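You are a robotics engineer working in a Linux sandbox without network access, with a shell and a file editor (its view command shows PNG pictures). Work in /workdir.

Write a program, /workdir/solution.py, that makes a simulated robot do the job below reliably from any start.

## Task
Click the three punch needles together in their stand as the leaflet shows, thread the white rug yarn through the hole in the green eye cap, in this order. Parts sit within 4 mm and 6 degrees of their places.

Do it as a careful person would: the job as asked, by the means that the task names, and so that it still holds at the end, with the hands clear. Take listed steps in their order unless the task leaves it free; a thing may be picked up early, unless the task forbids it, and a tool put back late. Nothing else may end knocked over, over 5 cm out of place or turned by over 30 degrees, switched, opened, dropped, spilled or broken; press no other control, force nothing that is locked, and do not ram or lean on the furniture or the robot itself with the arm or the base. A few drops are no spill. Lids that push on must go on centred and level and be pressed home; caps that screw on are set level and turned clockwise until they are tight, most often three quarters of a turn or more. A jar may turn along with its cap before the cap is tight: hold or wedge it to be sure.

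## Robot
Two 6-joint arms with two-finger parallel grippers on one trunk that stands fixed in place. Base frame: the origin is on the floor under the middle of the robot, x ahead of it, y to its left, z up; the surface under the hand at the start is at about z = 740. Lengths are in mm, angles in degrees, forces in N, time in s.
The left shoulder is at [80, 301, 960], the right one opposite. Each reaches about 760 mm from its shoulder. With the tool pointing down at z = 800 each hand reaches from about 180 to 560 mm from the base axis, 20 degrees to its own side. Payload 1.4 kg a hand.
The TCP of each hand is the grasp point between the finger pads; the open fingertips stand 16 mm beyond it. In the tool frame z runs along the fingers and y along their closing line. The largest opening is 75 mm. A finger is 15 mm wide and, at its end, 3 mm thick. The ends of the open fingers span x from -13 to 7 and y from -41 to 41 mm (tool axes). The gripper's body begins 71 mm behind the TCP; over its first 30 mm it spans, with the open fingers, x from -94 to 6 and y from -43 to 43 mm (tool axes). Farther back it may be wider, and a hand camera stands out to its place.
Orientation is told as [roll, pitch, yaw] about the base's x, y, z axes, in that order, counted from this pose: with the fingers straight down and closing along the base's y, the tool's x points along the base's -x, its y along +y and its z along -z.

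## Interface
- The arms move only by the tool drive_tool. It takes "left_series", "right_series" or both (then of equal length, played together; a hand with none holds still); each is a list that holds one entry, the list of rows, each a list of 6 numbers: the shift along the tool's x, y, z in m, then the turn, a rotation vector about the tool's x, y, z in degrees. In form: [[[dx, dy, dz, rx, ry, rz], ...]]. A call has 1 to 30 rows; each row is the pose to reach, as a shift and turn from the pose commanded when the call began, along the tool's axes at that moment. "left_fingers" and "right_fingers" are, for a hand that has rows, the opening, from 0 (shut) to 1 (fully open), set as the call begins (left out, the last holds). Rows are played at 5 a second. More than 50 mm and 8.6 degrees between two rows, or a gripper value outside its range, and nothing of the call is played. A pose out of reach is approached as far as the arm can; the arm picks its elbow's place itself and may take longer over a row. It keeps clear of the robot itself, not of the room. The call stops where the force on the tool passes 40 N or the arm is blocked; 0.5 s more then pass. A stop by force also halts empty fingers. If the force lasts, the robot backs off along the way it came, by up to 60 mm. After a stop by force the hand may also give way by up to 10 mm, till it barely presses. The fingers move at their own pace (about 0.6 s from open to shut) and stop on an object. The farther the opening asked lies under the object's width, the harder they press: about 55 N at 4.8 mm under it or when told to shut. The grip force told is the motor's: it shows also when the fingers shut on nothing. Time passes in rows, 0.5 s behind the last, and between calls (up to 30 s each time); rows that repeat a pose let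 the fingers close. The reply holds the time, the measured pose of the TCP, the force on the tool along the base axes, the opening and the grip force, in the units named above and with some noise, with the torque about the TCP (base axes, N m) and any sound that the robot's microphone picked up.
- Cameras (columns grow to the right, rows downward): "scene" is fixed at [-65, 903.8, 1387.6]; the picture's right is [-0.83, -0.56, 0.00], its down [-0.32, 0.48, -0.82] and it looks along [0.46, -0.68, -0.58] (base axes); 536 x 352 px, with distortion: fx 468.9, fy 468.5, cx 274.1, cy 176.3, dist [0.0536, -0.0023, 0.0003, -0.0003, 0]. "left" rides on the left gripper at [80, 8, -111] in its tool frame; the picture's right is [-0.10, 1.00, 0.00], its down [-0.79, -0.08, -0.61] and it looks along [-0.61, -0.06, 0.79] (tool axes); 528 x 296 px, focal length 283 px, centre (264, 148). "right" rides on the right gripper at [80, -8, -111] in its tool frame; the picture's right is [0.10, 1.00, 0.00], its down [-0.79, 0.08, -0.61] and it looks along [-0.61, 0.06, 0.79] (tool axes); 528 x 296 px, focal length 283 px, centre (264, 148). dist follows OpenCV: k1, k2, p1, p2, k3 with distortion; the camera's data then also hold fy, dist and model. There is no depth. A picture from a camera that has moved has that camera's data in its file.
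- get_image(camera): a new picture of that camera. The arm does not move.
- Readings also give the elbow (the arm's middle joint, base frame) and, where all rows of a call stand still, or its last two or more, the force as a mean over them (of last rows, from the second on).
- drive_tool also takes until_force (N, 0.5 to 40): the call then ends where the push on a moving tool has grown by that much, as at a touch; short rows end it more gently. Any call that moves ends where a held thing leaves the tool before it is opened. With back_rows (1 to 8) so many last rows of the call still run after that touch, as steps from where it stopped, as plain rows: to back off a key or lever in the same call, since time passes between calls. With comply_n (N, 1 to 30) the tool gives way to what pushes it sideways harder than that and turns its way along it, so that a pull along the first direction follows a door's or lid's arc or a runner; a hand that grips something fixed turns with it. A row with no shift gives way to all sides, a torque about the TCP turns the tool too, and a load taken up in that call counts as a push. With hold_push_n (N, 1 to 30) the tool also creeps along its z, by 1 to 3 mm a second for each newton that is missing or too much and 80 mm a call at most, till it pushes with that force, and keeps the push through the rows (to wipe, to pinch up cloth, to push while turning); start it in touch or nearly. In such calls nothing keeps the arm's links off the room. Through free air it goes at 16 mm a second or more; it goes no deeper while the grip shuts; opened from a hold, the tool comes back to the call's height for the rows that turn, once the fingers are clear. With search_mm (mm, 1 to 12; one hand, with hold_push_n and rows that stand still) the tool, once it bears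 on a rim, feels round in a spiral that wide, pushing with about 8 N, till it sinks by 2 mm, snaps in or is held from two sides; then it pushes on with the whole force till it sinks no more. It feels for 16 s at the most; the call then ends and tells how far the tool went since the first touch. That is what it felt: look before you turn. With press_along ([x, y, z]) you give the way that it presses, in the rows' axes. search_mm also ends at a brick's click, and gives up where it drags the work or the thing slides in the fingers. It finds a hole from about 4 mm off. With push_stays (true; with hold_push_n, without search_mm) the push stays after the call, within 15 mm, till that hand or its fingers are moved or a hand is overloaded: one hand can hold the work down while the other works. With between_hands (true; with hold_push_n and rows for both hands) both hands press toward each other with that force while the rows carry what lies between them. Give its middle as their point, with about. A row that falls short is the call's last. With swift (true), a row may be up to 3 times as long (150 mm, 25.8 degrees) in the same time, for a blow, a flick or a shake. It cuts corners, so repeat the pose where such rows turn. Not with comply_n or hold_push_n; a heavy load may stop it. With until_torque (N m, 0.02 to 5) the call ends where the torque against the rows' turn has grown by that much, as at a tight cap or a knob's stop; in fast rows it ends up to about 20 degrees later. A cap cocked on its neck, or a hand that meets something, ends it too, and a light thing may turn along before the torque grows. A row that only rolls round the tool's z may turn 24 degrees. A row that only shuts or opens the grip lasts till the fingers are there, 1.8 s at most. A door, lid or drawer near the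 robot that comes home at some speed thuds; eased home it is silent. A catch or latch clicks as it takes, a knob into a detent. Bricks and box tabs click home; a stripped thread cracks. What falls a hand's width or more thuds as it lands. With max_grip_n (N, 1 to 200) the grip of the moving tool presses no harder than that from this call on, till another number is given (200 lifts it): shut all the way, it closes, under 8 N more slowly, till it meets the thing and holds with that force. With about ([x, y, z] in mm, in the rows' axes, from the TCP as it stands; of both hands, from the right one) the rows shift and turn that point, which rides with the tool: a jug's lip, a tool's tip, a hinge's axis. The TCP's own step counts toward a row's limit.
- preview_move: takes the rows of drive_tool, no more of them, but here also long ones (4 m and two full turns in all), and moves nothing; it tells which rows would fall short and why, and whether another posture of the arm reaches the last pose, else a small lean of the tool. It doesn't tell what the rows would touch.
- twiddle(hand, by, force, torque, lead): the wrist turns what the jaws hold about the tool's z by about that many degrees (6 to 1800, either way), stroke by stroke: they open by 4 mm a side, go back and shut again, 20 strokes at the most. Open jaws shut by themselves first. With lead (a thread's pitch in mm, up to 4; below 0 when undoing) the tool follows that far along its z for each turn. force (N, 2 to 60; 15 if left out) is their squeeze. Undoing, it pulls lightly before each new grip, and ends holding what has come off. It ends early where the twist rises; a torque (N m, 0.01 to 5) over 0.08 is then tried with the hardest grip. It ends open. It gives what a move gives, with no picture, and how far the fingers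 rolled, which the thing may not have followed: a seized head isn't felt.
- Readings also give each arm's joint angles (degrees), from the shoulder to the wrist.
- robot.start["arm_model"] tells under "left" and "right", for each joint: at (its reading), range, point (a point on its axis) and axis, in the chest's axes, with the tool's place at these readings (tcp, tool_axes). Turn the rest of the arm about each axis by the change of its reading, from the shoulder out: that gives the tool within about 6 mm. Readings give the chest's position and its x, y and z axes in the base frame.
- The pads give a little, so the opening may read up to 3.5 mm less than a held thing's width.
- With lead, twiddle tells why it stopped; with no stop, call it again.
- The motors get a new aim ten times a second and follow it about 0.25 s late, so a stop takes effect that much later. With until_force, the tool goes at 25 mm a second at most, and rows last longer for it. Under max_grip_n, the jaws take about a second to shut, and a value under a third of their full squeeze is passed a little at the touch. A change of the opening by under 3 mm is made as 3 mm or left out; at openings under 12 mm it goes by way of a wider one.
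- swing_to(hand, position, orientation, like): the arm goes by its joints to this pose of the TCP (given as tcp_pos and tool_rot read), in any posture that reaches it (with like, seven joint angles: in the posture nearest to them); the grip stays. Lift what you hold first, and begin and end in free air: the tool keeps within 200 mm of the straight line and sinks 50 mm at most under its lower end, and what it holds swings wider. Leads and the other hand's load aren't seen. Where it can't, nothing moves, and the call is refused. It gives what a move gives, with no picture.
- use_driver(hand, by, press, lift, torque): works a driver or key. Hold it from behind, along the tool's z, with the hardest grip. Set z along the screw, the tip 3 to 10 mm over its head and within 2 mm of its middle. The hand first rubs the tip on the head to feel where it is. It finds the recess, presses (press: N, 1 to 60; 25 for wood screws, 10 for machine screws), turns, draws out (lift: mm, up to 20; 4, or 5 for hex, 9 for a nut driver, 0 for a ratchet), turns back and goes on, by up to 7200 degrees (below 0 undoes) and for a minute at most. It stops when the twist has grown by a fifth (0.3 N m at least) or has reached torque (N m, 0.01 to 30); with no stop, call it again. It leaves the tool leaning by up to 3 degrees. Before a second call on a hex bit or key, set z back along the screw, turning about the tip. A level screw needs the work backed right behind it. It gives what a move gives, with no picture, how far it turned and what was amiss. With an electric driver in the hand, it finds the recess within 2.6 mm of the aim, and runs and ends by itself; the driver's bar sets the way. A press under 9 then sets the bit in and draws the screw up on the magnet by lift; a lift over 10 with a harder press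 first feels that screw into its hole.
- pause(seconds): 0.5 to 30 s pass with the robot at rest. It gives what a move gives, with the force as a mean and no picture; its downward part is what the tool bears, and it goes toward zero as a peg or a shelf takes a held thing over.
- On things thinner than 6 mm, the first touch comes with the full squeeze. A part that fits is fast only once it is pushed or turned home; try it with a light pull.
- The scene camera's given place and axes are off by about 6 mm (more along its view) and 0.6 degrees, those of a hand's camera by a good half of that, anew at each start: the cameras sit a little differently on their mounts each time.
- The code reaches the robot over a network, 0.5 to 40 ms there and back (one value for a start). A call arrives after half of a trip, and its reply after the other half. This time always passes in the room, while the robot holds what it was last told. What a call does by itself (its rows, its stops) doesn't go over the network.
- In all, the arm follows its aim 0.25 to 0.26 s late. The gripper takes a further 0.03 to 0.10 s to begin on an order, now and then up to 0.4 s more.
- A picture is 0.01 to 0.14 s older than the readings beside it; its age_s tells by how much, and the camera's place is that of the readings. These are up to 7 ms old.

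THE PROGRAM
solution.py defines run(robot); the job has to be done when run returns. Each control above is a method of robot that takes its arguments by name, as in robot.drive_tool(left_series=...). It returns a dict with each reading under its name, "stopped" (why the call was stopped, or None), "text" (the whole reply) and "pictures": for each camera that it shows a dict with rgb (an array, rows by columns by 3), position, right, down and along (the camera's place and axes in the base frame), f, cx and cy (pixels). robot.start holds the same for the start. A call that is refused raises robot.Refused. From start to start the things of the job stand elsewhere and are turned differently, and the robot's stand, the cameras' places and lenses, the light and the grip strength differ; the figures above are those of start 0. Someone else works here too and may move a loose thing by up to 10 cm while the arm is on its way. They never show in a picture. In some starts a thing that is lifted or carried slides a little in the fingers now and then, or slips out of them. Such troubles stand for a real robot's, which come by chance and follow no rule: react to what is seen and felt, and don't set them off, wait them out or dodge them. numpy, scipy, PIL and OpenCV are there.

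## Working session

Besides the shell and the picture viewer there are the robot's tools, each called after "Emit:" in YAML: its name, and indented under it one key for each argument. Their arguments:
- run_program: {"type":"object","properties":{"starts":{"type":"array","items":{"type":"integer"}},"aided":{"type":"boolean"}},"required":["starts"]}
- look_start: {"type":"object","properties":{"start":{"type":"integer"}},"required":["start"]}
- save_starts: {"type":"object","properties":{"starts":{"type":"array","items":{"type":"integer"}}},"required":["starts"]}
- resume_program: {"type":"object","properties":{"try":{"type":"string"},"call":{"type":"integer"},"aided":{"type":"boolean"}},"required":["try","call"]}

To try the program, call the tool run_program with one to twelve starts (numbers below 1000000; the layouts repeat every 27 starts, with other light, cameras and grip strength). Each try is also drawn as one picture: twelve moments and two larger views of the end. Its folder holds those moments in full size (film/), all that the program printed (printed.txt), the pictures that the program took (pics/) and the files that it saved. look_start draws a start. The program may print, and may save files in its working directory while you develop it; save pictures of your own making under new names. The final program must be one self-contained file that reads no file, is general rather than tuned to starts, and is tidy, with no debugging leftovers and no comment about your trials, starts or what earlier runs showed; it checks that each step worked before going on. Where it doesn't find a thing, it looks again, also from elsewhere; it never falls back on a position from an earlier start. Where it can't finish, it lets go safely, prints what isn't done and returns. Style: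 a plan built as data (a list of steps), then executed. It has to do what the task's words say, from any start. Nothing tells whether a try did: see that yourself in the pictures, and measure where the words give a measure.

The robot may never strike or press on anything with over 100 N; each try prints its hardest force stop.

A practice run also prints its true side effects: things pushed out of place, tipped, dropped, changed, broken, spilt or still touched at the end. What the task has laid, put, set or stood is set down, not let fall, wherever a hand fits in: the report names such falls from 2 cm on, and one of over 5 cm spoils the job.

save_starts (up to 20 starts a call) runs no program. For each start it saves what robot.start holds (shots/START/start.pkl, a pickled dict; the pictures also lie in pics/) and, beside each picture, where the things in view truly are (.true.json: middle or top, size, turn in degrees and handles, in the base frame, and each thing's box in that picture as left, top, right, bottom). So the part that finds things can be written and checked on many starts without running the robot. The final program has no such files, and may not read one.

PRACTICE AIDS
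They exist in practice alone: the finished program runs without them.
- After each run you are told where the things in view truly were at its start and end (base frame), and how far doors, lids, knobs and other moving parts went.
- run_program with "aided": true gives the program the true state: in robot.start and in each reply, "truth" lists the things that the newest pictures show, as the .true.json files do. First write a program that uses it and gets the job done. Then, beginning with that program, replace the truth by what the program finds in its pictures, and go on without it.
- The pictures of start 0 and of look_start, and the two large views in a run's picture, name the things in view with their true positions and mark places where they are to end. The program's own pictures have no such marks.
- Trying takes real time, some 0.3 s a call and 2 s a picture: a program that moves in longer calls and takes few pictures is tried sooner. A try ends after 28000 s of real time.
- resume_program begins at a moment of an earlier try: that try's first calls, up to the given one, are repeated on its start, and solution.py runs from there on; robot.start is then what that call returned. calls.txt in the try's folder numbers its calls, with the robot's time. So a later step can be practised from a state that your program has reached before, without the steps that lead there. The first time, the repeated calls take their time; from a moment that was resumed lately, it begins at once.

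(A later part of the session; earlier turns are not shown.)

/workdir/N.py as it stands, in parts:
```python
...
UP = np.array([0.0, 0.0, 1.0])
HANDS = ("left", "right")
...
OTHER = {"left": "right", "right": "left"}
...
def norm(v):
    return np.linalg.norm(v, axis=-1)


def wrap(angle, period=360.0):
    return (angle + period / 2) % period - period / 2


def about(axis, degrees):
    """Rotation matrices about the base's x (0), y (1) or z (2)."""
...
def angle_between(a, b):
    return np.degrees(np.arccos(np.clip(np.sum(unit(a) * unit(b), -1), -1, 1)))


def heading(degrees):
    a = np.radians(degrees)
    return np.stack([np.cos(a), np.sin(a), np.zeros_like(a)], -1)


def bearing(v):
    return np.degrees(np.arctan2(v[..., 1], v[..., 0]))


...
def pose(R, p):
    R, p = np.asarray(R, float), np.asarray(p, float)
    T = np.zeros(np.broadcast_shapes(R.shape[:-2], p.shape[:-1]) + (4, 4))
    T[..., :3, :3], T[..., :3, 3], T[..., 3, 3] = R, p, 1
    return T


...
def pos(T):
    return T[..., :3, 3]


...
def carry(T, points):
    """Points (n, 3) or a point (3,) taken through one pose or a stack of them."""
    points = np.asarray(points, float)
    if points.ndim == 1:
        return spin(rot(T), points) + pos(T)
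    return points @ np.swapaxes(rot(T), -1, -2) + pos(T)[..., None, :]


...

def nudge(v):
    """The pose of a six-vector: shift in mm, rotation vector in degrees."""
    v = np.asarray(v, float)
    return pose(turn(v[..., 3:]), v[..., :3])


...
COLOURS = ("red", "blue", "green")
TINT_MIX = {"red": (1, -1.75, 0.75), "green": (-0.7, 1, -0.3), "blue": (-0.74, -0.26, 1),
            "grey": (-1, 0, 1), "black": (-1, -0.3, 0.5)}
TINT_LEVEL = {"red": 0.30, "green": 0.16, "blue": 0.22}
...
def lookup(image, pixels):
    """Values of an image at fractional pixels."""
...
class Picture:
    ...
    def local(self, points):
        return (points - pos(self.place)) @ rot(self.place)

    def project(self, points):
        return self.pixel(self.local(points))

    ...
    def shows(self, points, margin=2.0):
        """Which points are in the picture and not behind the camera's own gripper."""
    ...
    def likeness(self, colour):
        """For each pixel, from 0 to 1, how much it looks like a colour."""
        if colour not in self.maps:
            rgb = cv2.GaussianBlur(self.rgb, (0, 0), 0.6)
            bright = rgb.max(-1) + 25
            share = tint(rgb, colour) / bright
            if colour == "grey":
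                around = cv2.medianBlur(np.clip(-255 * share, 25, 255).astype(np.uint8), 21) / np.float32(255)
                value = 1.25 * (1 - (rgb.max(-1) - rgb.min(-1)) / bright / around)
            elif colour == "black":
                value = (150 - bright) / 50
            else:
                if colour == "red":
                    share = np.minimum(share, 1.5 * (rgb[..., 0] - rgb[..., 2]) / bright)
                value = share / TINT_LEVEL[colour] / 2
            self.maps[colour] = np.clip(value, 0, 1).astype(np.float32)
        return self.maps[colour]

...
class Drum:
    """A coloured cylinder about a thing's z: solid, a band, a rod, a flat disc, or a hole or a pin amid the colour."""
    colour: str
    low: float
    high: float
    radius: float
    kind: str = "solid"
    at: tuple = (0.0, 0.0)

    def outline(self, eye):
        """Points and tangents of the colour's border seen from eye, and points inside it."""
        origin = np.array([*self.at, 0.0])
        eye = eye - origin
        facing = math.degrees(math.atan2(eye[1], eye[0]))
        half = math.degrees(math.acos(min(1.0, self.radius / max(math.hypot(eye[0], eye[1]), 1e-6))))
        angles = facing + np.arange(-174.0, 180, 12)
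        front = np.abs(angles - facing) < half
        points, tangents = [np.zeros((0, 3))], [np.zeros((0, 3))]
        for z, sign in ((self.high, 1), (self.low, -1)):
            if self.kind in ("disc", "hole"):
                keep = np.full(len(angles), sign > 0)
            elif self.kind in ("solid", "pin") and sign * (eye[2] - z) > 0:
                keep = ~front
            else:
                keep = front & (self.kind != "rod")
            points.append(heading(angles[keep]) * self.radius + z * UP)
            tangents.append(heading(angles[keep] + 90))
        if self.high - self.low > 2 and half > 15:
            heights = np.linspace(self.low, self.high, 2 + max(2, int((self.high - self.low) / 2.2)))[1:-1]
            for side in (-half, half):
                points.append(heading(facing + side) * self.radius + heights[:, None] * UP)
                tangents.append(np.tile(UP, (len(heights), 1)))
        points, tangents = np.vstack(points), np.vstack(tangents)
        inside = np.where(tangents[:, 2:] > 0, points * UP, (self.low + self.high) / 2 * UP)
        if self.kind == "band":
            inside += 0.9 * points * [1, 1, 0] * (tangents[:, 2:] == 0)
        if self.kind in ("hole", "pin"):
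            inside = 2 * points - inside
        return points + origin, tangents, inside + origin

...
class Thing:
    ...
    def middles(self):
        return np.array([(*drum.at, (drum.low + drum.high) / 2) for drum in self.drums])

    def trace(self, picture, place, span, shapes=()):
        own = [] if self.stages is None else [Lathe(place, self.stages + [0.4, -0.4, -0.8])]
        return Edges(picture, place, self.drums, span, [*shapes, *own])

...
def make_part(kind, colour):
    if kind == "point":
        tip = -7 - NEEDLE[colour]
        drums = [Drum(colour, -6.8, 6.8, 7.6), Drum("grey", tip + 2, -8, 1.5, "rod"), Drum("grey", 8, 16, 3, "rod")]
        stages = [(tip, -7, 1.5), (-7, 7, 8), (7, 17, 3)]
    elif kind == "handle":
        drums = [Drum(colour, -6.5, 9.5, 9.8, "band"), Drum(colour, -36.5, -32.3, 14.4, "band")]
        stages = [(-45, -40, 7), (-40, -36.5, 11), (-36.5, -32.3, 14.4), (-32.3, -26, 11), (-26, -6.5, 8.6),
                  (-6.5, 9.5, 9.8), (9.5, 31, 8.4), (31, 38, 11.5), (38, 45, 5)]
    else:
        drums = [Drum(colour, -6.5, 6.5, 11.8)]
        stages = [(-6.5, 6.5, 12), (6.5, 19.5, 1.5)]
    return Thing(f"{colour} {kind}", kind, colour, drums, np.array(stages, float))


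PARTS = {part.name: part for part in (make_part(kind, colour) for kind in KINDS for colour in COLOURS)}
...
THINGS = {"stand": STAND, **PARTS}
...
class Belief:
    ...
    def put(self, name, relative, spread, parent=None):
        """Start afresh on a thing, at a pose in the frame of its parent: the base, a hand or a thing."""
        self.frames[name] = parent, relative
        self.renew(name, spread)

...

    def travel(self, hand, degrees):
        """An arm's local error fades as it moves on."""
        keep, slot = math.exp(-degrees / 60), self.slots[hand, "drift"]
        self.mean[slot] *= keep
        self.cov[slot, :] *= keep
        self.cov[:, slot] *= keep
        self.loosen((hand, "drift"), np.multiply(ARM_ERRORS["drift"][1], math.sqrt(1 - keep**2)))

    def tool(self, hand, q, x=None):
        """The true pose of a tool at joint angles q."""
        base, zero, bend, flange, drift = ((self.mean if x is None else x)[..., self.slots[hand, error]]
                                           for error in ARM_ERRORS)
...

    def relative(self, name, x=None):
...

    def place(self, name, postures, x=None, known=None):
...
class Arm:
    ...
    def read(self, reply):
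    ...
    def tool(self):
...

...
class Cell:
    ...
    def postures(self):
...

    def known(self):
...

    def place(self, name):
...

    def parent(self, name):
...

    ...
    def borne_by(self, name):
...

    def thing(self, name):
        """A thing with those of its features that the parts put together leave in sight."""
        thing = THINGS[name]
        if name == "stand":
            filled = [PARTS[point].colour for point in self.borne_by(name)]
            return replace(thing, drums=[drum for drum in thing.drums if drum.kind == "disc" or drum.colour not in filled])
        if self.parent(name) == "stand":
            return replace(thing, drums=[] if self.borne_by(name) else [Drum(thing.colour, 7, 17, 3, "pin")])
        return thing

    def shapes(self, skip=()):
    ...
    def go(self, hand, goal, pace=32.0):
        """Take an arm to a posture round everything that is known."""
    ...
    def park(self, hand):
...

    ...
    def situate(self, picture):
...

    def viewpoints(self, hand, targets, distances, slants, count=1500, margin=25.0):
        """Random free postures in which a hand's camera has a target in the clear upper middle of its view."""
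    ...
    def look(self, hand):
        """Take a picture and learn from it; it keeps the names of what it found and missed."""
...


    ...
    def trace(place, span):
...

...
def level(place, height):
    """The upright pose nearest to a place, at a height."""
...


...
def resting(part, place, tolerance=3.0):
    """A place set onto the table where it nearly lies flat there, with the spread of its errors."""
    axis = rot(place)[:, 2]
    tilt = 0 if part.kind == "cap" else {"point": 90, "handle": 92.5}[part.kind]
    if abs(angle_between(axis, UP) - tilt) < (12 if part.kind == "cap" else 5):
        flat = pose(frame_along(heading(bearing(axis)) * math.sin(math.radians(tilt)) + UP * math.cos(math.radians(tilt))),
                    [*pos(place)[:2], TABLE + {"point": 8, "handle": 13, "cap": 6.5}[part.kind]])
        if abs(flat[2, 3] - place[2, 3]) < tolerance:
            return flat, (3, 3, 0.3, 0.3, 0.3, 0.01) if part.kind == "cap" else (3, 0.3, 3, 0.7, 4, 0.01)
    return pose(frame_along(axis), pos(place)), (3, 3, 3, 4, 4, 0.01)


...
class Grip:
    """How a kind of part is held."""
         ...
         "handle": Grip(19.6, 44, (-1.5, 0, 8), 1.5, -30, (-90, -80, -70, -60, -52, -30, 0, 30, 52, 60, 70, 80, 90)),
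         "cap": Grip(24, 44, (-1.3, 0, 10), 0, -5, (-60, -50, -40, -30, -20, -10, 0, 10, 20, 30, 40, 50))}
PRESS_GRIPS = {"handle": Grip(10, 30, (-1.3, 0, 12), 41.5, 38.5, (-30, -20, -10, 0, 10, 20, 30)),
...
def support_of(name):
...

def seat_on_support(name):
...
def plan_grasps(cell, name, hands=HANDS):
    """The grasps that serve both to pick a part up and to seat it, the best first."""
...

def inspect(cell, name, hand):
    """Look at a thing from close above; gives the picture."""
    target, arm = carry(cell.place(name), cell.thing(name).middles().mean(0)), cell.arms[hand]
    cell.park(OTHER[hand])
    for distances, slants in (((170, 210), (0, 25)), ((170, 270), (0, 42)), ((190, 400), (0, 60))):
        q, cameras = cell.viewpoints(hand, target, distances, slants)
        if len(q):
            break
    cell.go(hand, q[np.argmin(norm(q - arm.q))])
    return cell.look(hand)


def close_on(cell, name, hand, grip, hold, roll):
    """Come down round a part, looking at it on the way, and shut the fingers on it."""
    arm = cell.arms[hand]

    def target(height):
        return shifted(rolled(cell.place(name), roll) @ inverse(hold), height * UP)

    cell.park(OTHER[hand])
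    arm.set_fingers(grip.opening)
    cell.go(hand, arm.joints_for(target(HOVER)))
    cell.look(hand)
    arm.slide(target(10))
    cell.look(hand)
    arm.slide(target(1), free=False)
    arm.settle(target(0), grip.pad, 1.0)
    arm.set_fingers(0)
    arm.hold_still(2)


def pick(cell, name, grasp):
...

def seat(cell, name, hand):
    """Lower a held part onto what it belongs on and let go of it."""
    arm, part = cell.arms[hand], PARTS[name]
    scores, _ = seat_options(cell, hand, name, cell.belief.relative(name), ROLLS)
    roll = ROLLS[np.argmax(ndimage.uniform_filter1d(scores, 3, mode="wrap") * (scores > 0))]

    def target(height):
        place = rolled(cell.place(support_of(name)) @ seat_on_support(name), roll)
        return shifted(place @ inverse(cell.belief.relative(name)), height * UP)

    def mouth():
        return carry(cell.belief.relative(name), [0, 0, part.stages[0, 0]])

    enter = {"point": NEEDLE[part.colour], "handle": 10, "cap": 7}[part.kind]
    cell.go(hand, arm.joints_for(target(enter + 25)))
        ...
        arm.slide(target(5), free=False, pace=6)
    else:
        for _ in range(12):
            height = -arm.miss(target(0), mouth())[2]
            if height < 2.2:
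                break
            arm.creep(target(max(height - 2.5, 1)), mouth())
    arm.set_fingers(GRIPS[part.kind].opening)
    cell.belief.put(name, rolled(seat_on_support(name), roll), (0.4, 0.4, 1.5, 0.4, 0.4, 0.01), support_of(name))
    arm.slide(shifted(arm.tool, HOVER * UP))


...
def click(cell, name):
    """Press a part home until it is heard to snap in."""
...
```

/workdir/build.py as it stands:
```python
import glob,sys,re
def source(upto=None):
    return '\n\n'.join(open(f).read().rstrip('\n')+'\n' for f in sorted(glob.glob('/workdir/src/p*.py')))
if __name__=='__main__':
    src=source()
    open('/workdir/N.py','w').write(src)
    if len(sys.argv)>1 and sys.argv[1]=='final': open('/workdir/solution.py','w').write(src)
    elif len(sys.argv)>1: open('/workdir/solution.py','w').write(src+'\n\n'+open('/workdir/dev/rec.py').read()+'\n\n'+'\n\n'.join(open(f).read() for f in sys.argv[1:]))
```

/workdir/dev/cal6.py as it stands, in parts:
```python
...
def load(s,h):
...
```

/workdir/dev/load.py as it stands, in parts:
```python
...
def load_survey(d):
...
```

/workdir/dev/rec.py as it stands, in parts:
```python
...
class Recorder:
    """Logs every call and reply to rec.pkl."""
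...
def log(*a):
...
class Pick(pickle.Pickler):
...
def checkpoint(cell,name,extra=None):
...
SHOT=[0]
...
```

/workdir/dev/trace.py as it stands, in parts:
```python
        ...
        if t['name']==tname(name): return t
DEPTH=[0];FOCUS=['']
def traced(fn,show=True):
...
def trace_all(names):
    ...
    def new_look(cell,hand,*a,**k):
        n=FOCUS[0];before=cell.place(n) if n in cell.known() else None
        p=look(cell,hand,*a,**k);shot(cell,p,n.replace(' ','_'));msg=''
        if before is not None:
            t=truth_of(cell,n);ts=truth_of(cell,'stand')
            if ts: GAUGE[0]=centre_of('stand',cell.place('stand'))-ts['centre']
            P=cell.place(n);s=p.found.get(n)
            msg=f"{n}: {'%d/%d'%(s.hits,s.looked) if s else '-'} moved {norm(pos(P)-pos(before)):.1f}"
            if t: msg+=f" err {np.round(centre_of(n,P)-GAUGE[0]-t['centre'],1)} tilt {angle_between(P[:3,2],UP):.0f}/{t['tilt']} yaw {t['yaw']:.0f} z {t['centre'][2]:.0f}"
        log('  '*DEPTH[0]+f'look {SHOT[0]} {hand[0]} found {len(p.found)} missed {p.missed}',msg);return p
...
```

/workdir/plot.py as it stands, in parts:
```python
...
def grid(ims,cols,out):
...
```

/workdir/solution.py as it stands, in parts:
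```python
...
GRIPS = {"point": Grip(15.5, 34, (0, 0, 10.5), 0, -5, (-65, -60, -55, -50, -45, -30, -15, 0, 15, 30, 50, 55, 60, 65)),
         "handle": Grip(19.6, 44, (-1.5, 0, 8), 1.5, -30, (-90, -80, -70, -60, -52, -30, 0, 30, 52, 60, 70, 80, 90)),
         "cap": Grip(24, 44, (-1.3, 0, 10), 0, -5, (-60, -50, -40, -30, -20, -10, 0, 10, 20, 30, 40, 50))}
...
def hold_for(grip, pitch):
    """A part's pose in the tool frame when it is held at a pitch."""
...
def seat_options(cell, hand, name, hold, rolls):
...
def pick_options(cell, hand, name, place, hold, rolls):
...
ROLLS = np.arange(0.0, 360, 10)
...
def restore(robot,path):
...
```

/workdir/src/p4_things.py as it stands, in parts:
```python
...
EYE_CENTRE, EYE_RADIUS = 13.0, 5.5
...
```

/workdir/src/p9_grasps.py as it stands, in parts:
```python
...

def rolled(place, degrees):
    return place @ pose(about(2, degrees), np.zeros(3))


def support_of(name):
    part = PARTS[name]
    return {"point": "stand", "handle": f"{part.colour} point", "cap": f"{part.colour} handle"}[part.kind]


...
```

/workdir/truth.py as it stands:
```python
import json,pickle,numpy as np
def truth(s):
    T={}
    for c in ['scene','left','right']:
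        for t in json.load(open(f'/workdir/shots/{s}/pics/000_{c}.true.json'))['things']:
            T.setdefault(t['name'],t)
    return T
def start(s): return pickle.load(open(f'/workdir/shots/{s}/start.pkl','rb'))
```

View /workdir/v/m.png

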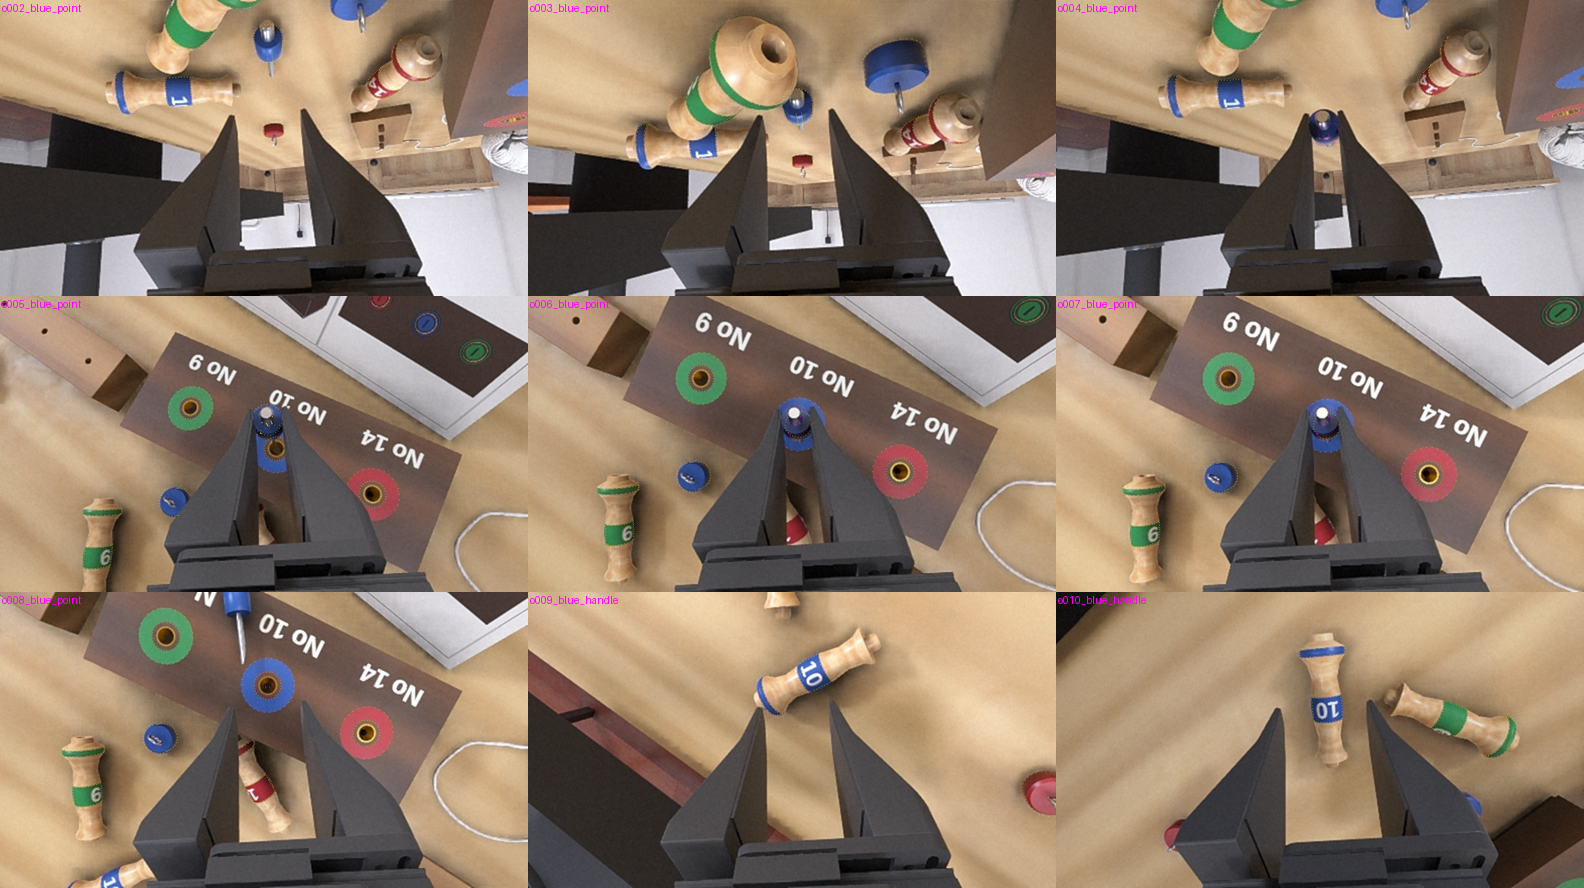

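```bash
cd /workdir && ls runs/019_start0/pics/*.png | head -12 | tr '\n' ' '; python3 - <<'E'
import cv2,glob,numpy as np,plot
F=sorted(glob.glob('runs/019_start0/pics/*_left.png'))[:8]+sorted(glob.glob('runs/018_start0/pics/*_left.png'))[4:10]
ims=[]
for f in F[2:]:
    im=cv2.imread(f)[85:175,225:315];ims.append(cv2.resize(im,None,fx=3,fy=3,interpolation=cv2.INTER_CUBIC))
plot.grid(ims,6,'v/m.png')
E
```

```text
runs/019_start0/pics/051_left.png runs/019_start0/pics/056_left.png runs/019_start0/pics/058_left.png runs/019_start0/pics/065_left.png runs/019_start0/pics/068_left.png runs/019_start0/pics/070_left.png runs/019_start0/pics/078_left.png runs/019_start0/pics/084_left.png runs/019_start0/pics/086_left.png runs/019_start0/pics/090_left.png runs/019_start0/pics/092_left.png runs/019_start0/pics/099_left.png 
```

View /workdir/v/m.png

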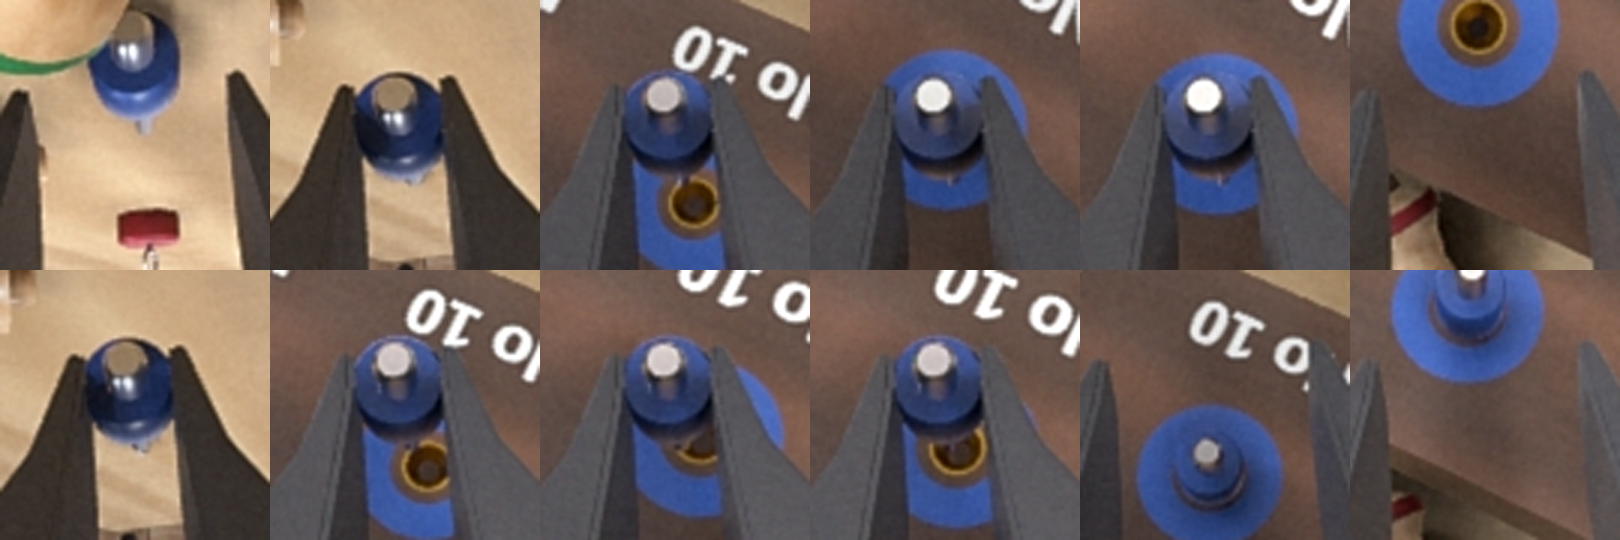

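```bash
cd /workdir && df -h . | tail -1 && du -sh runs && cat > dev/ed.py <<'E'
def sub(f,a,b,n=1):
    f=f if '/' in f else 'src/'+[x for x in __import__('os').listdir('src') if x.startswith(f)][0]
    s=open(f).read();assert a in s,(f,a);open(f,'w').write(s.replace(a,b,n))
def between(f,a,b,new):
    f=f if '/' in f else 'src/'+[x for x in __import__('os').listdir('src') if x.startswith(f)][0]
    s=open(f).read();i=s.index(a);j=s.index(b,i+1) if b else len(s);open(f,'w').write(s[:i]+new+s[j:])
E
python3 - <<'E'
import sys;sys.path.insert(0,'dev')
from ed import *
sub('p3','''"grey": (-1, 0, 1), "black": (-1, -0.3, 0.5)}''','''"grey": (-1, 0, 1), "black": (-1, -0.3, 0.5), "bright": (0.4, 0.4, 0.2)}''')
sub('p3','''                value = (150 - bright) / 50
''','''                value = (150 - bright) / 50
            elif colour == "bright":
                value = (rgb.min(-1) - 60) / 100
''')
sub('p3','a flat disc, or a hole or a pin amid the colour."""','a flat disc or a hole in one."""')
sub('p3','elif self.kind in ("solid", "pin") and sign','elif self.kind == "solid" and sign')
sub('p3','if self.kind in ("hole", "pin"):\n            inside','if self.kind == "hole":\n            inside')
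sub('p3','''    at: tuple = (0.0, 0.0)
''','''    at: tuple = (0.0, 0.0)
    slants: tuple = (0, 180)  # the angles from its axis under which its outline can be relied on
''')
sub('p3','''        points, tangents = np.vstack(points), np.vstack(tangents)
''','''        count = None if self.slants[0] <= angle_between(eye, UP) <= self.slants[1] else 0
        points, tangents = np.vstack(points)[:count], np.vstack(tangents)[:count]
''')
sub('p4','''        drums = [Drum(colour, -6.8, 6.8, 7.6), Drum("grey", tip + 2, -8, 1.5, "rod"), Drum("grey", 8, 16, 3, "rod")]''','''        drums = [Drum(colour, -6.8, 6.8, 7.6), Drum("grey", tip + 2, -8, 1.5, "rod"), Drum("grey", 8, 16, 3, "rod")]''')
between('p7','        if self.parent(name) == "stand":','        return thing\n','''        if thing.kind == "point" and self.place(name)[2, 2] > 0.9:
            drums = [replace(drum, slants=(40, 180)) for drum in thing.drums]
            drums += [Drum(thing.colour, 7, 7, 7.4, "disc", slants=(0, 40)), Drum("bright", 17, 17, 2.8, "disc", slants=(0, 55))]
            return replace(thing, drums=[] if self.borne_by(name) else drums[-1:] if self.parent(name) == "stand" else drums)
''')
sub('dev/trace.py','''        p=look(cell,hand,*a,**k);''','''        B=copy.deepcopy(cell.belief);p=look(cell,hand,*a,**k);keep_look(cell,B,p,n);''')
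sub('dev/trace.py','''DEPTH=[0]''','''import copy
LOOKS=[None]
def keep_look(cell,B,p,n):
    if LOOKS[0] is None: LOOKS[0]=open('looks.pkl','wb')
    q=copy.copy(p);q.rgb=p.rgb.astype(np.uint8);q.maps={};q.found={}
    Pick(LOOKS[0]).dump((SHOT[0]+1,n,B,q,cell.furniture,{h:a.gap for h,a in cell.arms.items()},cell.robot.last.get('truth')));LOOKS[0].flush()
DEPTH=[0]''')
E
python3 build.py dev/trace.py dev/exp3.py
```

```text
/dev/vda        252G  2.8G   79G   4% /
913M	runs
```

Emit:
resume_program:
  try: "013_start0"
  call: 36
  aided: true

```text
start 0: the program ran to its end; ended at 204 s after 98 calls; force stops 0; side effects: none; picture: runs/020_start0/film.png
truly, at the start (base frame, mm): needle stand middle [514.0, 172.0, 763.0], turned 98.0 degrees; red needle point middle [482.0, 600.0, 748.0], turned 48.0 degrees; blue needle point middle [371.0, 197.0, 748.0], turned 162.0 degrees; green needle point middle [413.0, 464.0, 748.0], turned -56.0 degrees; red needle handle middle [436.0, 133.0, 753.0], turned -32.0 degrees; red eye cap middle [311.0, 30.0, 753.0], turned -177.0 degrees; blue needle handle middle [297.0, 190.0, 753.0], turned -122.0 degrees; blue eye cap middle [423.0, 223.0, 753.0], turned -4.0 degrees; green needle handle middle [354.0, 250.0, 753.0], turned 129.0 degrees; green eye cap middle [253.0, 440.0, 753.0], turned 20.0 degrees; white rug yarn middle [523.0, -133.0, 743.0]; point block middle [481.0, 405.0, 760.0], turned -90.0 degrees; handle rest middle [431.0, -50.0, 750.0], turned -90.0 degrees; needle leaflet middle [709.0, 259.0, 873.0], turned -94.0 degrees; rug wool skein middle [610.0, -134.0, 775.0], turned -60.0 degrees
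truly, at the end (base frame, mm): needle stand middle [514.0, 172.0, 763.0], turned 98.0 degrees; red needle point middle [482.0, 600.0, 748.0], turned 48.0 degrees; blue needle point middle [506.0, 170.0, 782.0], turned 130.0 degrees; green needle point middle [413.0, 464.0, 748.0], turned -56.0 degrees; red needle handle middle [436.0, 133.0, 753.0], turned -32.0 degrees; red eye cap middle [311.0, 30.0, 753.0], turned -177.0 degrees; blue needle handle middle [506.0, 170.0, 845.0], turned -133.0 degrees; blue eye cap middle [423.0, 223.0, 753.0], turned -4.0 degrees; green needle handle middle [354.0, 250.0, 753.0], turned 129.0 degrees; green eye cap middle [253.0, 440.0, 753.0], turned 20.0 degrees; white rug yarn middle [523.0, -133.0, 743.0]; point block middle [481.0, 405.0, 760.0], turned -90.0 degrees; needle leaflet middle [709.0, 259.0, 873.0], turned -94.0 degrees; handle rest middle [431.0, -50.0, 750.0], turned -90.0 degrees; rug wool skein middle [610.0, -134.0, 775.0], turned -60.0 degrees
ecent call last):
  File "solution.py", line 1890, in run
    inspect(cell,name,'left');G=plan_grasps(cell,name);pick(cell,name,G[0]);seat(cell,name,G[0].hand);inspect(cell,name,G[0].hand)
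                                                                      ~^^^
IndexError: list index out of range
```

```bash
cd /workdir && cut -c1-170 runs/020_start0/log.txt | grep -v creep
```

```text
>inspect blue point left [call 36]
  look 1 l found 4 missed [] blue point: 64/66 moved 0.4 err [-0.3  1.2  0.6] tilt 89/90 yaw 162 z 748
>pick blue point left p-50 r90 s0.40 [call 38]
  fingers l 34 -> 33.9 f [-1.4  0.6  0.6]
  look 2 l found 7 missed [] blue point: 47/62 moved 1.4 err [-0.2  1.2  0.2] tilt 89/90 yaw 162 z 748
  look 3 l found 5 missed ['stand', 'blue cap'] blue point: 33/54 moved 0.4 err [-0.2  1.1  0.1] tilt 89/90 yaw 162 z 748
  fingers l 0 -> 14.4 f [ 1.9  0.7 -0.5]
  look 4 l found 5 missed ['blue point', 'red cap'] blue point: - moved 0.9 err [ 0.1 -0.4  0.3] tilt 89/90 yaw 162 z 797
>seat blue point left [call 54]
  look 5 l found 4 missed [] blue point: 43/48 moved 1.6 err [-0.1  0.7  0.1] tilt 2/1 yaw 130 z 840
  look 6 l found 4 missed [] blue point: 43/48 moved 1.8 err [-0.   0.5  0.3] tilt 1/1 yaw 129 z 820
  look 7 l found 4 missed [] blue point: 46/48 moved 1.7 err [-0.4  0.8  0.1] tilt 0/1 yaw 129 z 818
  fingers l 34 -> 34.3 f [-2.4  1.5  1. ]
>inspect blue point left [call 73]
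  look 8 l found 5 missed [] blue point: 30/30 moved 0.8 err [ 0.2 -0.   1.3] tilt 0/0 yaw 129 z 782
checkpoint blue_point call 75
>inspect blue handle left [call 75]
  look 9 l found 2 missed [] blue handle: 60/74 moved 0.0 err [-0.2 -0.   0.4] tilt 93/93 yaw -122 z 753
>pick blue handle left p70 r270 s1.20 [call 77]
  fingers l 44 -> 44.5 f [ 1.8 -1.1 -0.8]
  look 10 l found 2 missed [] blue handle: 69/74 moved 0.2 err [-0.1  0.1  0.4] tilt 93/93 yaw -122 z 753
  look 11 l found 3 missed [] blue handle: 66/74 moved 0.1 err [-0.1  0.1  0.4] tilt 93/93 yaw -122 z 753
  fingers l 0 -> 19.5 f [-1.   1.1  1.6]
  look 12 l found 2 missed ['red cap'] blue handle: 57/58 moved 0.4 err [-0.1  0.8  0.5] tilt 93/92 yaw -122 z 802
>seat blue handle left [call 92]
  look 13 l found 1 missed [] blue handle: 51/58 moved 1.2 err [-1.2  0.1 -0.1] tilt 1/1 yaw -133 z 879
  look 14 l found 1 missed [] blue handle: 51/58 moved 1.2 err [-0.9  0.5 -0.7] tilt 0/1 yaw -133 z 863
  look 15 l found 1 missed [] blue handle: 50/58 moved 1.1 err [-0.5  0.2 -0.7] tilt 1/1 yaw -133 z 860
  fingers l 44 -> 44.5 f [-0.9 -0.3  1.5]
>inspect blue handle left [call 112]
  look 16 l found 4 missed ['blue handle'] blue handle: - moved 0.1 err [ 0.2  1.  -0.2] tilt 0/0 yaw -133 z 846
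>click blue handle [call 114]
  >plan_press blue handle [call 114]
   -> left p20 r80 s0.24
  fingers l 30 -> 30.4 f [-2.4  1.3 -0.4]
  look 17 l found 3 missed ['green point'] blue handle: 19/32 moved 0.7 err [ 0.2  0.5 -0.6] tilt 1/0 yaw -133 z 846
  look 18 l found 4 missed [] blue handle: 33/71 moved 1.5 err [-0.1  0.1  0.6] tilt 0/0 yaw -133 z 846
  fingers l 0 -> 8.6 f [1.1 0.2 1.6]
  lean 5 f [ 0.8 -0.3  4.2] is [ 0.1 -0.  -0.  -0.  -0.   0. ] lead [ 0.1  1.6  0.3 -0.1  0.3  0.3] snaps 0
  lean 9 f [-2.6  1.1  5.6] is [ 0.  -0.  -0.5  0.   0.1  0. ] lead [ 0.1  2.7  0.8 -0.2 -0.1  0.4] snaps 0
  lean 12 f [ 1.3 -0.7 11.2] is [-0.4  0.1 -1.9  0.1  0.4  0. ] lead [ 0.1  3.6  2.4  1.7 -0.3  0. ] snaps 0
  lean 15 f [ 1.8 -0.8 14.7] is [-0.5  0.2 -3.8  0.1  0.4  0. ] lead [ 0.1  4.2  2.8  1.2 -0.7  0.1] snaps 1
  fingers l 30 -> 29.6 f [ 0.8 -0.3  0.5]
>inspect blue handle left [call 130]
  look 19 l found 5 missed ['blue handle'] blue handle: - moved 0.1 err [-0.1  0.1  1.7] tilt 0/0 yaw -133 z 845
checkpoint blue_handle call 132
>inspect blue cap left [call 132]
  look 20 l found 6 missed [] blue cap: 32/40 moved 0.1 err [ 0.4  0.6 -1.1] tilt 0/0 yaw -4 z 753
Traceback (most recent call last):
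  File "solution.py", line 1890, in run
    inspect(cell,name,'left');G=plan_grasps(cell,name);pick(cell,name,G[0]);seat(cell,name,G[0].hand);inspect(cell,name,G[0].hand)
                                                                      ~^^^
IndexError: list index out of range
```

```bash
cd /workdir && cat > dev/looks.py <<'E'
from load import *
import N
class Un(pickle.Unpickler):
    def persistent_load(self,k): return None if k=='robot' else getattr(N,k[6:])
class FakeArm: pass
def looks(d):
    f=open(f'/workdir/runs/{d}/looks.pkl','rb')
    while True:
        try: k,n,B,p,furn,gaps,T=Un(f).load()
        except EOFError: return
        cell=Cell.__new__(Cell);cell.belief=B;cell.furniture=furn;cell.arms={};cell.rng=np.random.default_rng(0)
        for h in HANDS:
            a=FakeArm();a.q=p.postures[h];a.gap=gaps[h];a.tool=B.tool(h,a.q);cell.arms[h]=a
        p.rgb=p.rgb.astype(np.float32);p.after=p.place;cell.situate(p)
        yield k,n,cell,p,{t['name']:t for t in T or []}
def crop(p,point,half=22,scale=5,pts=None,col=(0,255,255)):
    u=np.round(p.project(point)).astype(int);im=cv2.copyMakeBorder(p.rgb.clip(0,255).astype(np.uint8)[...,::-1],200,200,200,200,0)
    im=cv2.resize(im[u[1]+200-half:u[1]+200+half,u[0]+200-half:u[0]+200+half],None,fx=scale,fy=scale,interpolation=cv2.INTER_CUBIC)
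    if pts is not None:
        for v in p.project(pts): cv2.circle(im,tuple(int(x) for x in np.round((v-u+half+.5)*scale-.5)),1,col,-1)
    return im
E
cd dev && python3 - <<'E'
from looks import *
import plot
ims=[]
for d in ('020_start0','019_start0'):
  for k,n,cell,p,T in looks(d) if d[:3]=='020' else []:
    for c in COLOURS:
        P=cell.place(c+' cap')
        if p.shows(pos(P),20) and norm(p.local(pos(P)))<260:
            im=crop(p,pos(P)+6*UP,24,4);cv2.putText(im,f'{k} {norm(p.local(pos(P))):.0f} {angle_between(pos(p.place)-pos(P),UP):.0f}',(2,12),0,.45,(0,0,0));ims.append(im)
plot.grid(ims[:24],8,'/workdir/v/m.png')
E
```

```text
(no output)
```

View /workdir/v/m.png

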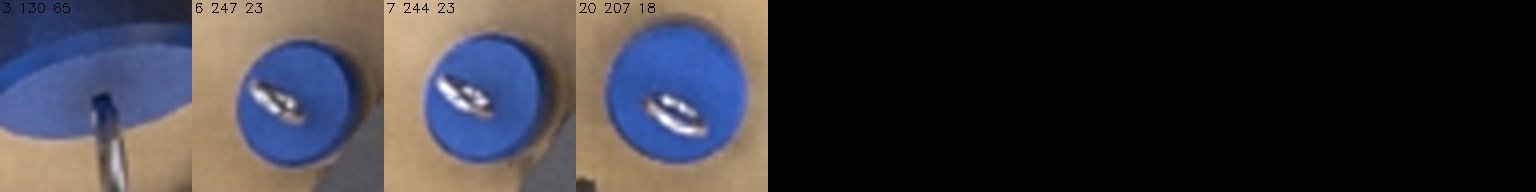

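```bash
cd /workdir && python3 - <<'E'
import sys;sys.path.insert(0,'dev')
from ed import *
sub('p5','''    def travel(self''','''    def roll(self, name, degrees):
        """Turn the frame of a round thing about its own axis."""
        (parent, relative), slot, R = self.frames[name], self.slots[name], about(2, degrees)
        self.frames[name] = parent, relative @ pose(R, np.zeros(3))
        change = block_diag(R.T, R.T)
        self.mean[slot] = change @ self.mean[slot]
        self.cov[slot, :] = change @ self.cov[slot, :]
        self.cov[:, slot] = self.cov[:, slot] @ change.T

    def travel(self''')
s=open('src/p9_grasps.py').read()
a=s.index('def rolled');b=s.index('def support_of');t=s[a:b];open('src/p9_grasps.py','w').write(s[:a]+s[b:])
sub('p1','def nudge(v):',t+'def nudge(v):')
open('src/p4_things.py','a').write('''

def eye_roll(picture, place):
    """The roll that turns a cap's x along the hole of its eye, and how plainly the picture shows that."""
    rgb = cv2.GaussianBlur(picture.rgb, (0, 0), 0.5)
    steel = np.clip(1.2 - 2.2 * (rgb.max(-1) - rgb.min(-1)) / (rgb.max(-1) + 25), 0, 1)
    ring = EYE_CENTRE * UP + EYE_RADIUS * heading(np.arange(-50.0, 231, 10))[:, [2, 0, 1]]
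    rolls, shifts = np.arange(-90.0, 90, 2), np.array(list(itertools.product(np.linspace(-1.2, 1.2, 5), repeat=2)))
    on, left, right = (lookup(steel, picture.project(carry(rolled(place, rolls), ring + [side, 0, 0]))
                              + shifts[:, None, None]).mean(-1) for side in (0, -2.6, 2.6))
    scores = ndimage.gaussian_filter1d((on - (left + right) / 4).max(0), 1.5, mode="wrap")
    return rolls[scores.argmax()], scores.max() - np.median(scores)
''')
E
python3 build.py && cd dev && cat > t_eye.py <<'E'
from looks import *
def rows():
  for k,n,cell,p,T in looks('020_start0'):
    p.place=p.after
    for c in COLOURS: yield p,cell.place(c+' cap'),TR.truth(0)[c+' eye cap']['yaw'],c
  for s in (0,1,3,7,12,16,20,23):
    d=f'011_start{s}';cell,pics=load_survey(d);B,pl=pickle.load(open(f'/workdir/runs/{d}/belief.pkl','rb'));cell.belief=B
    for p,c in zip(pics,pl):
        cell.situate(p);p.place=c
        for c in COLOURS:
            if c+' cap' in cell.known(): yield p,level(cell.place(c+' cap'),746.5),TR.truth(s)[c+' eye cap']['yaw'],c
out=[]
for p,P,yaw,c in rows():
    if p.shows(pos(P)+np.array([[15,0,0],[-15,0,0],[0,15,0],[0,-15,0]]),5).all() and norm(p.local(pos(P)))<420:
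        r,sc=eye_roll(p,P);out.append((angle_between(pos(p.place)-pos(P),UP),norm(p.local(pos(P))),wrap(bearing(rolled(P,r)[:3,0])-yaw-90,180),sc,c[0]))
print(' | '.join('%d %d %s e%.0f s%.2f'%(a,d,c,e,s) for a,d,e,s,c in sorted(out)))
E
python3 t_eye.py
```

```text
1 364 b e90 s0.27 | 8 396 r e-85 s0.14 | 8 332 r e89 s0.20 | 8 343 b e-88 s0.26 | 14 350 g e87 s0.28 | 15 363 r e89 s0.15 | 15 381 r e-89 s0.21 | 16 354 r e89 s0.24 | 16 356 r e-77 s0.25 | 17 207 b e90 s0.38 | 19 367 b e82 s0.12 | 20 363 b e84 s0.30 | 20 264 b e-88 s0.67 | 20 324 r e-77 s0.16 | 22 352 b e80 s0.25 | 22 396 b e-87 s0.21 | 23 244 b e-84 s0.51 | 23 358 b e-87 s0.31 | 26 382 r e-55 s0.14 | 26 366 r e-89 s0.18 | 26 369 r e83 s0.08 | 27 415 g e-89 s0.21 | 27 385 r e-79 s0.08 | 29 378 g e84 s0.05 | 31 383 b e82 s0.05 | 32 402 r e-45 s0.07 | 32 350 g e-89 s0.23 | 33 408 g e-67 s0.11 | 33 401 r e43 s0.12 | 37 414 g e57 s0.07 | 38 387 g e75 s0.21 | 42 404 g e54 s0.10 | 44 419 r e-79 s0.03 | 45 368 r e69 s0.22 | 65 130 b e-86 s0.33 | 73 345 r e71 s0.03 | 74 344 r e61 s0.14 | 80 335 r e65 s0.08
```

```bash
cd /workdir && python3 build.py dev/trace.py dev/exp3.py && python3 - <<'E'
import sys;sys.path.insert(0,'/workdir')
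from solution import *
cell,_=restore(None,'/workdir/runs/020_start0/ck_blue_handle.pkl')
n='blue cap'
for pitch in (-30,-10,0,10,20,30,40):
    h=hold_for(GRIPS['cap'],pitch)
    a=pick_options(cell,'left',n,cell.place(n),h,ROLLS)[0];b=seat_options(cell,'left',n,h,ROLLS)[0]
    f=lambda v:''.join(str(min(9,int(x*10))) if x>0 else '.' for x in v)
    print(pitch,f(a),f(b))
print(cell.place('blue handle').round(2),cell.place(n).round(2))
E
```

```text
-30 .................................... ............1893..........1892......
-10 .................................... ............1570...........552......
0 .................................... ............123............3210.....
10 .................................... 666666543210..................123455
20 .................................... 999999999740..................148999
30 .................................... 999999999960..................069999
40 .................................... 99999999998....................89999
[[ 7.4000e-01  6.7000e-01  0.0000e+00  4.9547e+02]
 [-6.7000e-01  7.4000e-01 -1.0000e-02  1.7161e+02]
 [-1.0000e-02  1.0000e-02  1.0000e+00  8.4668e+02]
 [ 0.0000e+00  0.0000e+00  0.0000e+00  1.0000e+00]] [[ 1.0000e+00 -0.0000e+00 -1.0000e-02  4.1297e+02]
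 [-0.0000e+00  1.0000e+00 -1.0000e-02  2.2508e+02]
 [ 1.0000e-02  1.0000e-02  1.0000e+00  7.4538e+02]
 [ 0.0000e+00  0.0000e+00  0.0000e+00  1.0000e+00]]
```

```bash
cd /workdir && python3 - <<'E'
import sys;sys.path.insert(0,'dev')
from ed import *
sub('p8_s','(3, 3, 0.3, 0.3, 0.3, 0.01) if part.kind == "cap" else (3, 0.3, 3, 0.7, 4, 0.01)','(3, 3, 0.05, 0.05, 0.05, 0.01) if part.kind == "cap" else (3, 0.1, 3, 0.4, 4, 0.01)')
sub('p9','Grip(24, 44, (-1.3, 0, 10), 0, -5,','Grip(24, 44, (-1.3, 0, 10), 0, -4.4,')
between('pa','def inspect','def close_on','''def inspect(cell, name, hand):
    """Look at a thing from close above; gives the picture."""
    target, arm = carry(cell.place(name), cell.thing(name).middles().mean(0)), cell.arms[hand]
    cell.park(OTHER[hand])
    for distances, slants in (((150, 190), (0, 10)), ((160, 220), (0, 22)), ((170, 270), (0, 42)), ((190, 400), (0, 60))):
        q, cameras = cell.viewpoints(hand, target, distances, slants)
        if len(q):
            break
    cell.go(hand, q[np.argmin(norm(q - arm.q))])
    picture = cell.look(hand)
    if name in picture.found and THINGS[name].kind == "cap":
        cell.belief.roll(name, eye_roll(picture, cell.place(name))[0])
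    return picture


''')
sub('pa','''    scores, _ = seat_options(cell, hand, name, cell.belief.relative(name), ROLLS)
    roll = ROLLS[np.argmax(ndimage.uniform_filter1d(scores, 3, mode="wrap") * (scores > 0))]
''','''    scores, _ = seat_options(cell, hand, name, cell.belief.relative(name), ROLLS)
    scores = ndimage.uniform_filter1d(scores, 3, mode="wrap") * (scores > 0)
    roll = ROLLS[np.argmax(scores * (ROLLS % 180 == grasp.roll % 180) if part.kind == "cap" else scores)]
''')
sub('pa','def seat(cell, name, hand):','def seat(cell, name, grasp):')
sub('pa','''    arm, part = cell.arms[hand], PARTS[name]
''','''    hand, arm, part = grasp.hand, cell.arms[grasp.hand], PARTS[name]
''')
sub('pa','''cell.belief.put(name, rolled(seat_on_support(name), roll), (0.4, 0.4, 1.5, 0.4, 0.4, 0.01), support_of(name))''','''cell.belief.put(name, seat_on_support(name), (0.3, 0.3, 0.1 if part.kind == "point" else 1, 0.3, 0.3, 0.01), support_of(name))''')
E
cat > dev/exp3.py <<'E'
def run(robot):
    robot=Recorder(robot);cell,_=restore(robot,'/workdir/runs/020_start0/ck_blue_handle.pkl')
    trace_all(['inspect','pick','seat','click','plan_press']);VERBOSE[0]=True
    for n in ('blue point','blue handle'): cell.belief.put(n,seat_on_support(n),(.3,.3,.1,.3,.3,.01),support_of(n))
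    try:
        for name in ('blue cap',):
            cell.belief.put(name,*resting(PARTS[name],cell.place(name)))
            inspect(cell,name,'left');log('eye',bearing(cell.place(name)[:3,0]));G=plan_grasps(cell,name);pick(cell,name,G[0]);seat(cell,name,G[0]);inspect(cell,name,G[0].hand);log('eye',bearing(cell.place(name)[:3,0]))
            click(cell,name);inspect(cell,name,G[0].hand);log('eye',bearing(cell.place(name)[:3,0]))
            cell.park('left');checkpoint(cell,name.replace(' ','_'))
    except Exception: log(traceback.format_exc());print(traceback.format_exc()[-300:])
E
python3 build.py dev/trace.py dev/exp3.py
```

```text
(no output)
```

Emit:
resume_program:
  try: "020_start0"
  call: 132
  aided: true

```text
start 0: the program ran to its end; ended at 283 s after 60 calls; force stops 0; side effects: none; picture: runs/021_start0/film.png
truly, at the start (base frame, mm): needle stand middle [514.0, 172.0, 763.0], turned 98.0 degrees; red needle point middle [482.0, 600.0, 748.0], turned 48.0 degrees; blue needle point middle [371.0, 197.0, 748.0], turned 162.0 degrees; green needle point middle [413.0, 464.0, 748.0], turned -56.0 degrees; red needle handle middle [436.0, 133.0, 753.0], turned -32.0 degrees; red eye cap middle [311.0, 30.0, 753.0], turned -177.0 degrees; blue needle handle middle [297.0, 190.0, 753.0], turned -122.0 degrees; blue eye cap middle [423.0, 223.0, 753.0], turned -4.0 degrees; green needle handle middle [354.0, 250.0, 753.0], turned 129.0 degrees; green eye cap middle [253.0, 440.0, 753.0], turned 20.0 degrees; white rug yarn middle [523.0, -133.0, 743.0]; point block middle [481.0, 405.0, 760.0], turned -90.0 degrees; handle rest middle [431.0, -50.0, 750.0], turned -90.0 degrees; needle leaflet middle [709.0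, 259.0, 873.0], turned -94.0 degrees; rug wool skein middle [610.0, -134.0, 775.0], turned -60.0 degrees
truly, at the end (base frame, mm): needle stand middle [514.0, 172.0, 763.0], turned 98.0 degrees; red needle point middle [482.0, 600.0, 748.0], turned 48.0 degrees; green needle point middle [413.0, 464.0, 748.0], turned -56.0 degrees; red needle handle middle [436.0, 133.0, 753.0], turned -32.0 degrees; red eye cap middle [311.0, 30.0, 753.0], turned -177.0 degrees; blue needle handle middle [506.0, 171.0, 845.0], turned -134.0 degrees; blue eye cap middle [506.0, 171.0, 896.0], turned -79.0 degrees; green needle handle middle [354.0, 250.0, 753.0], turned 129.0 degrees; green eye cap middle [253.0, 440.0, 753.0], turned 20.0 degrees; white rug yarn middle [523.0, -133.0, 743.0]; point block middle [481.0, 405.0, 760.0], turned -90.0 degrees
```

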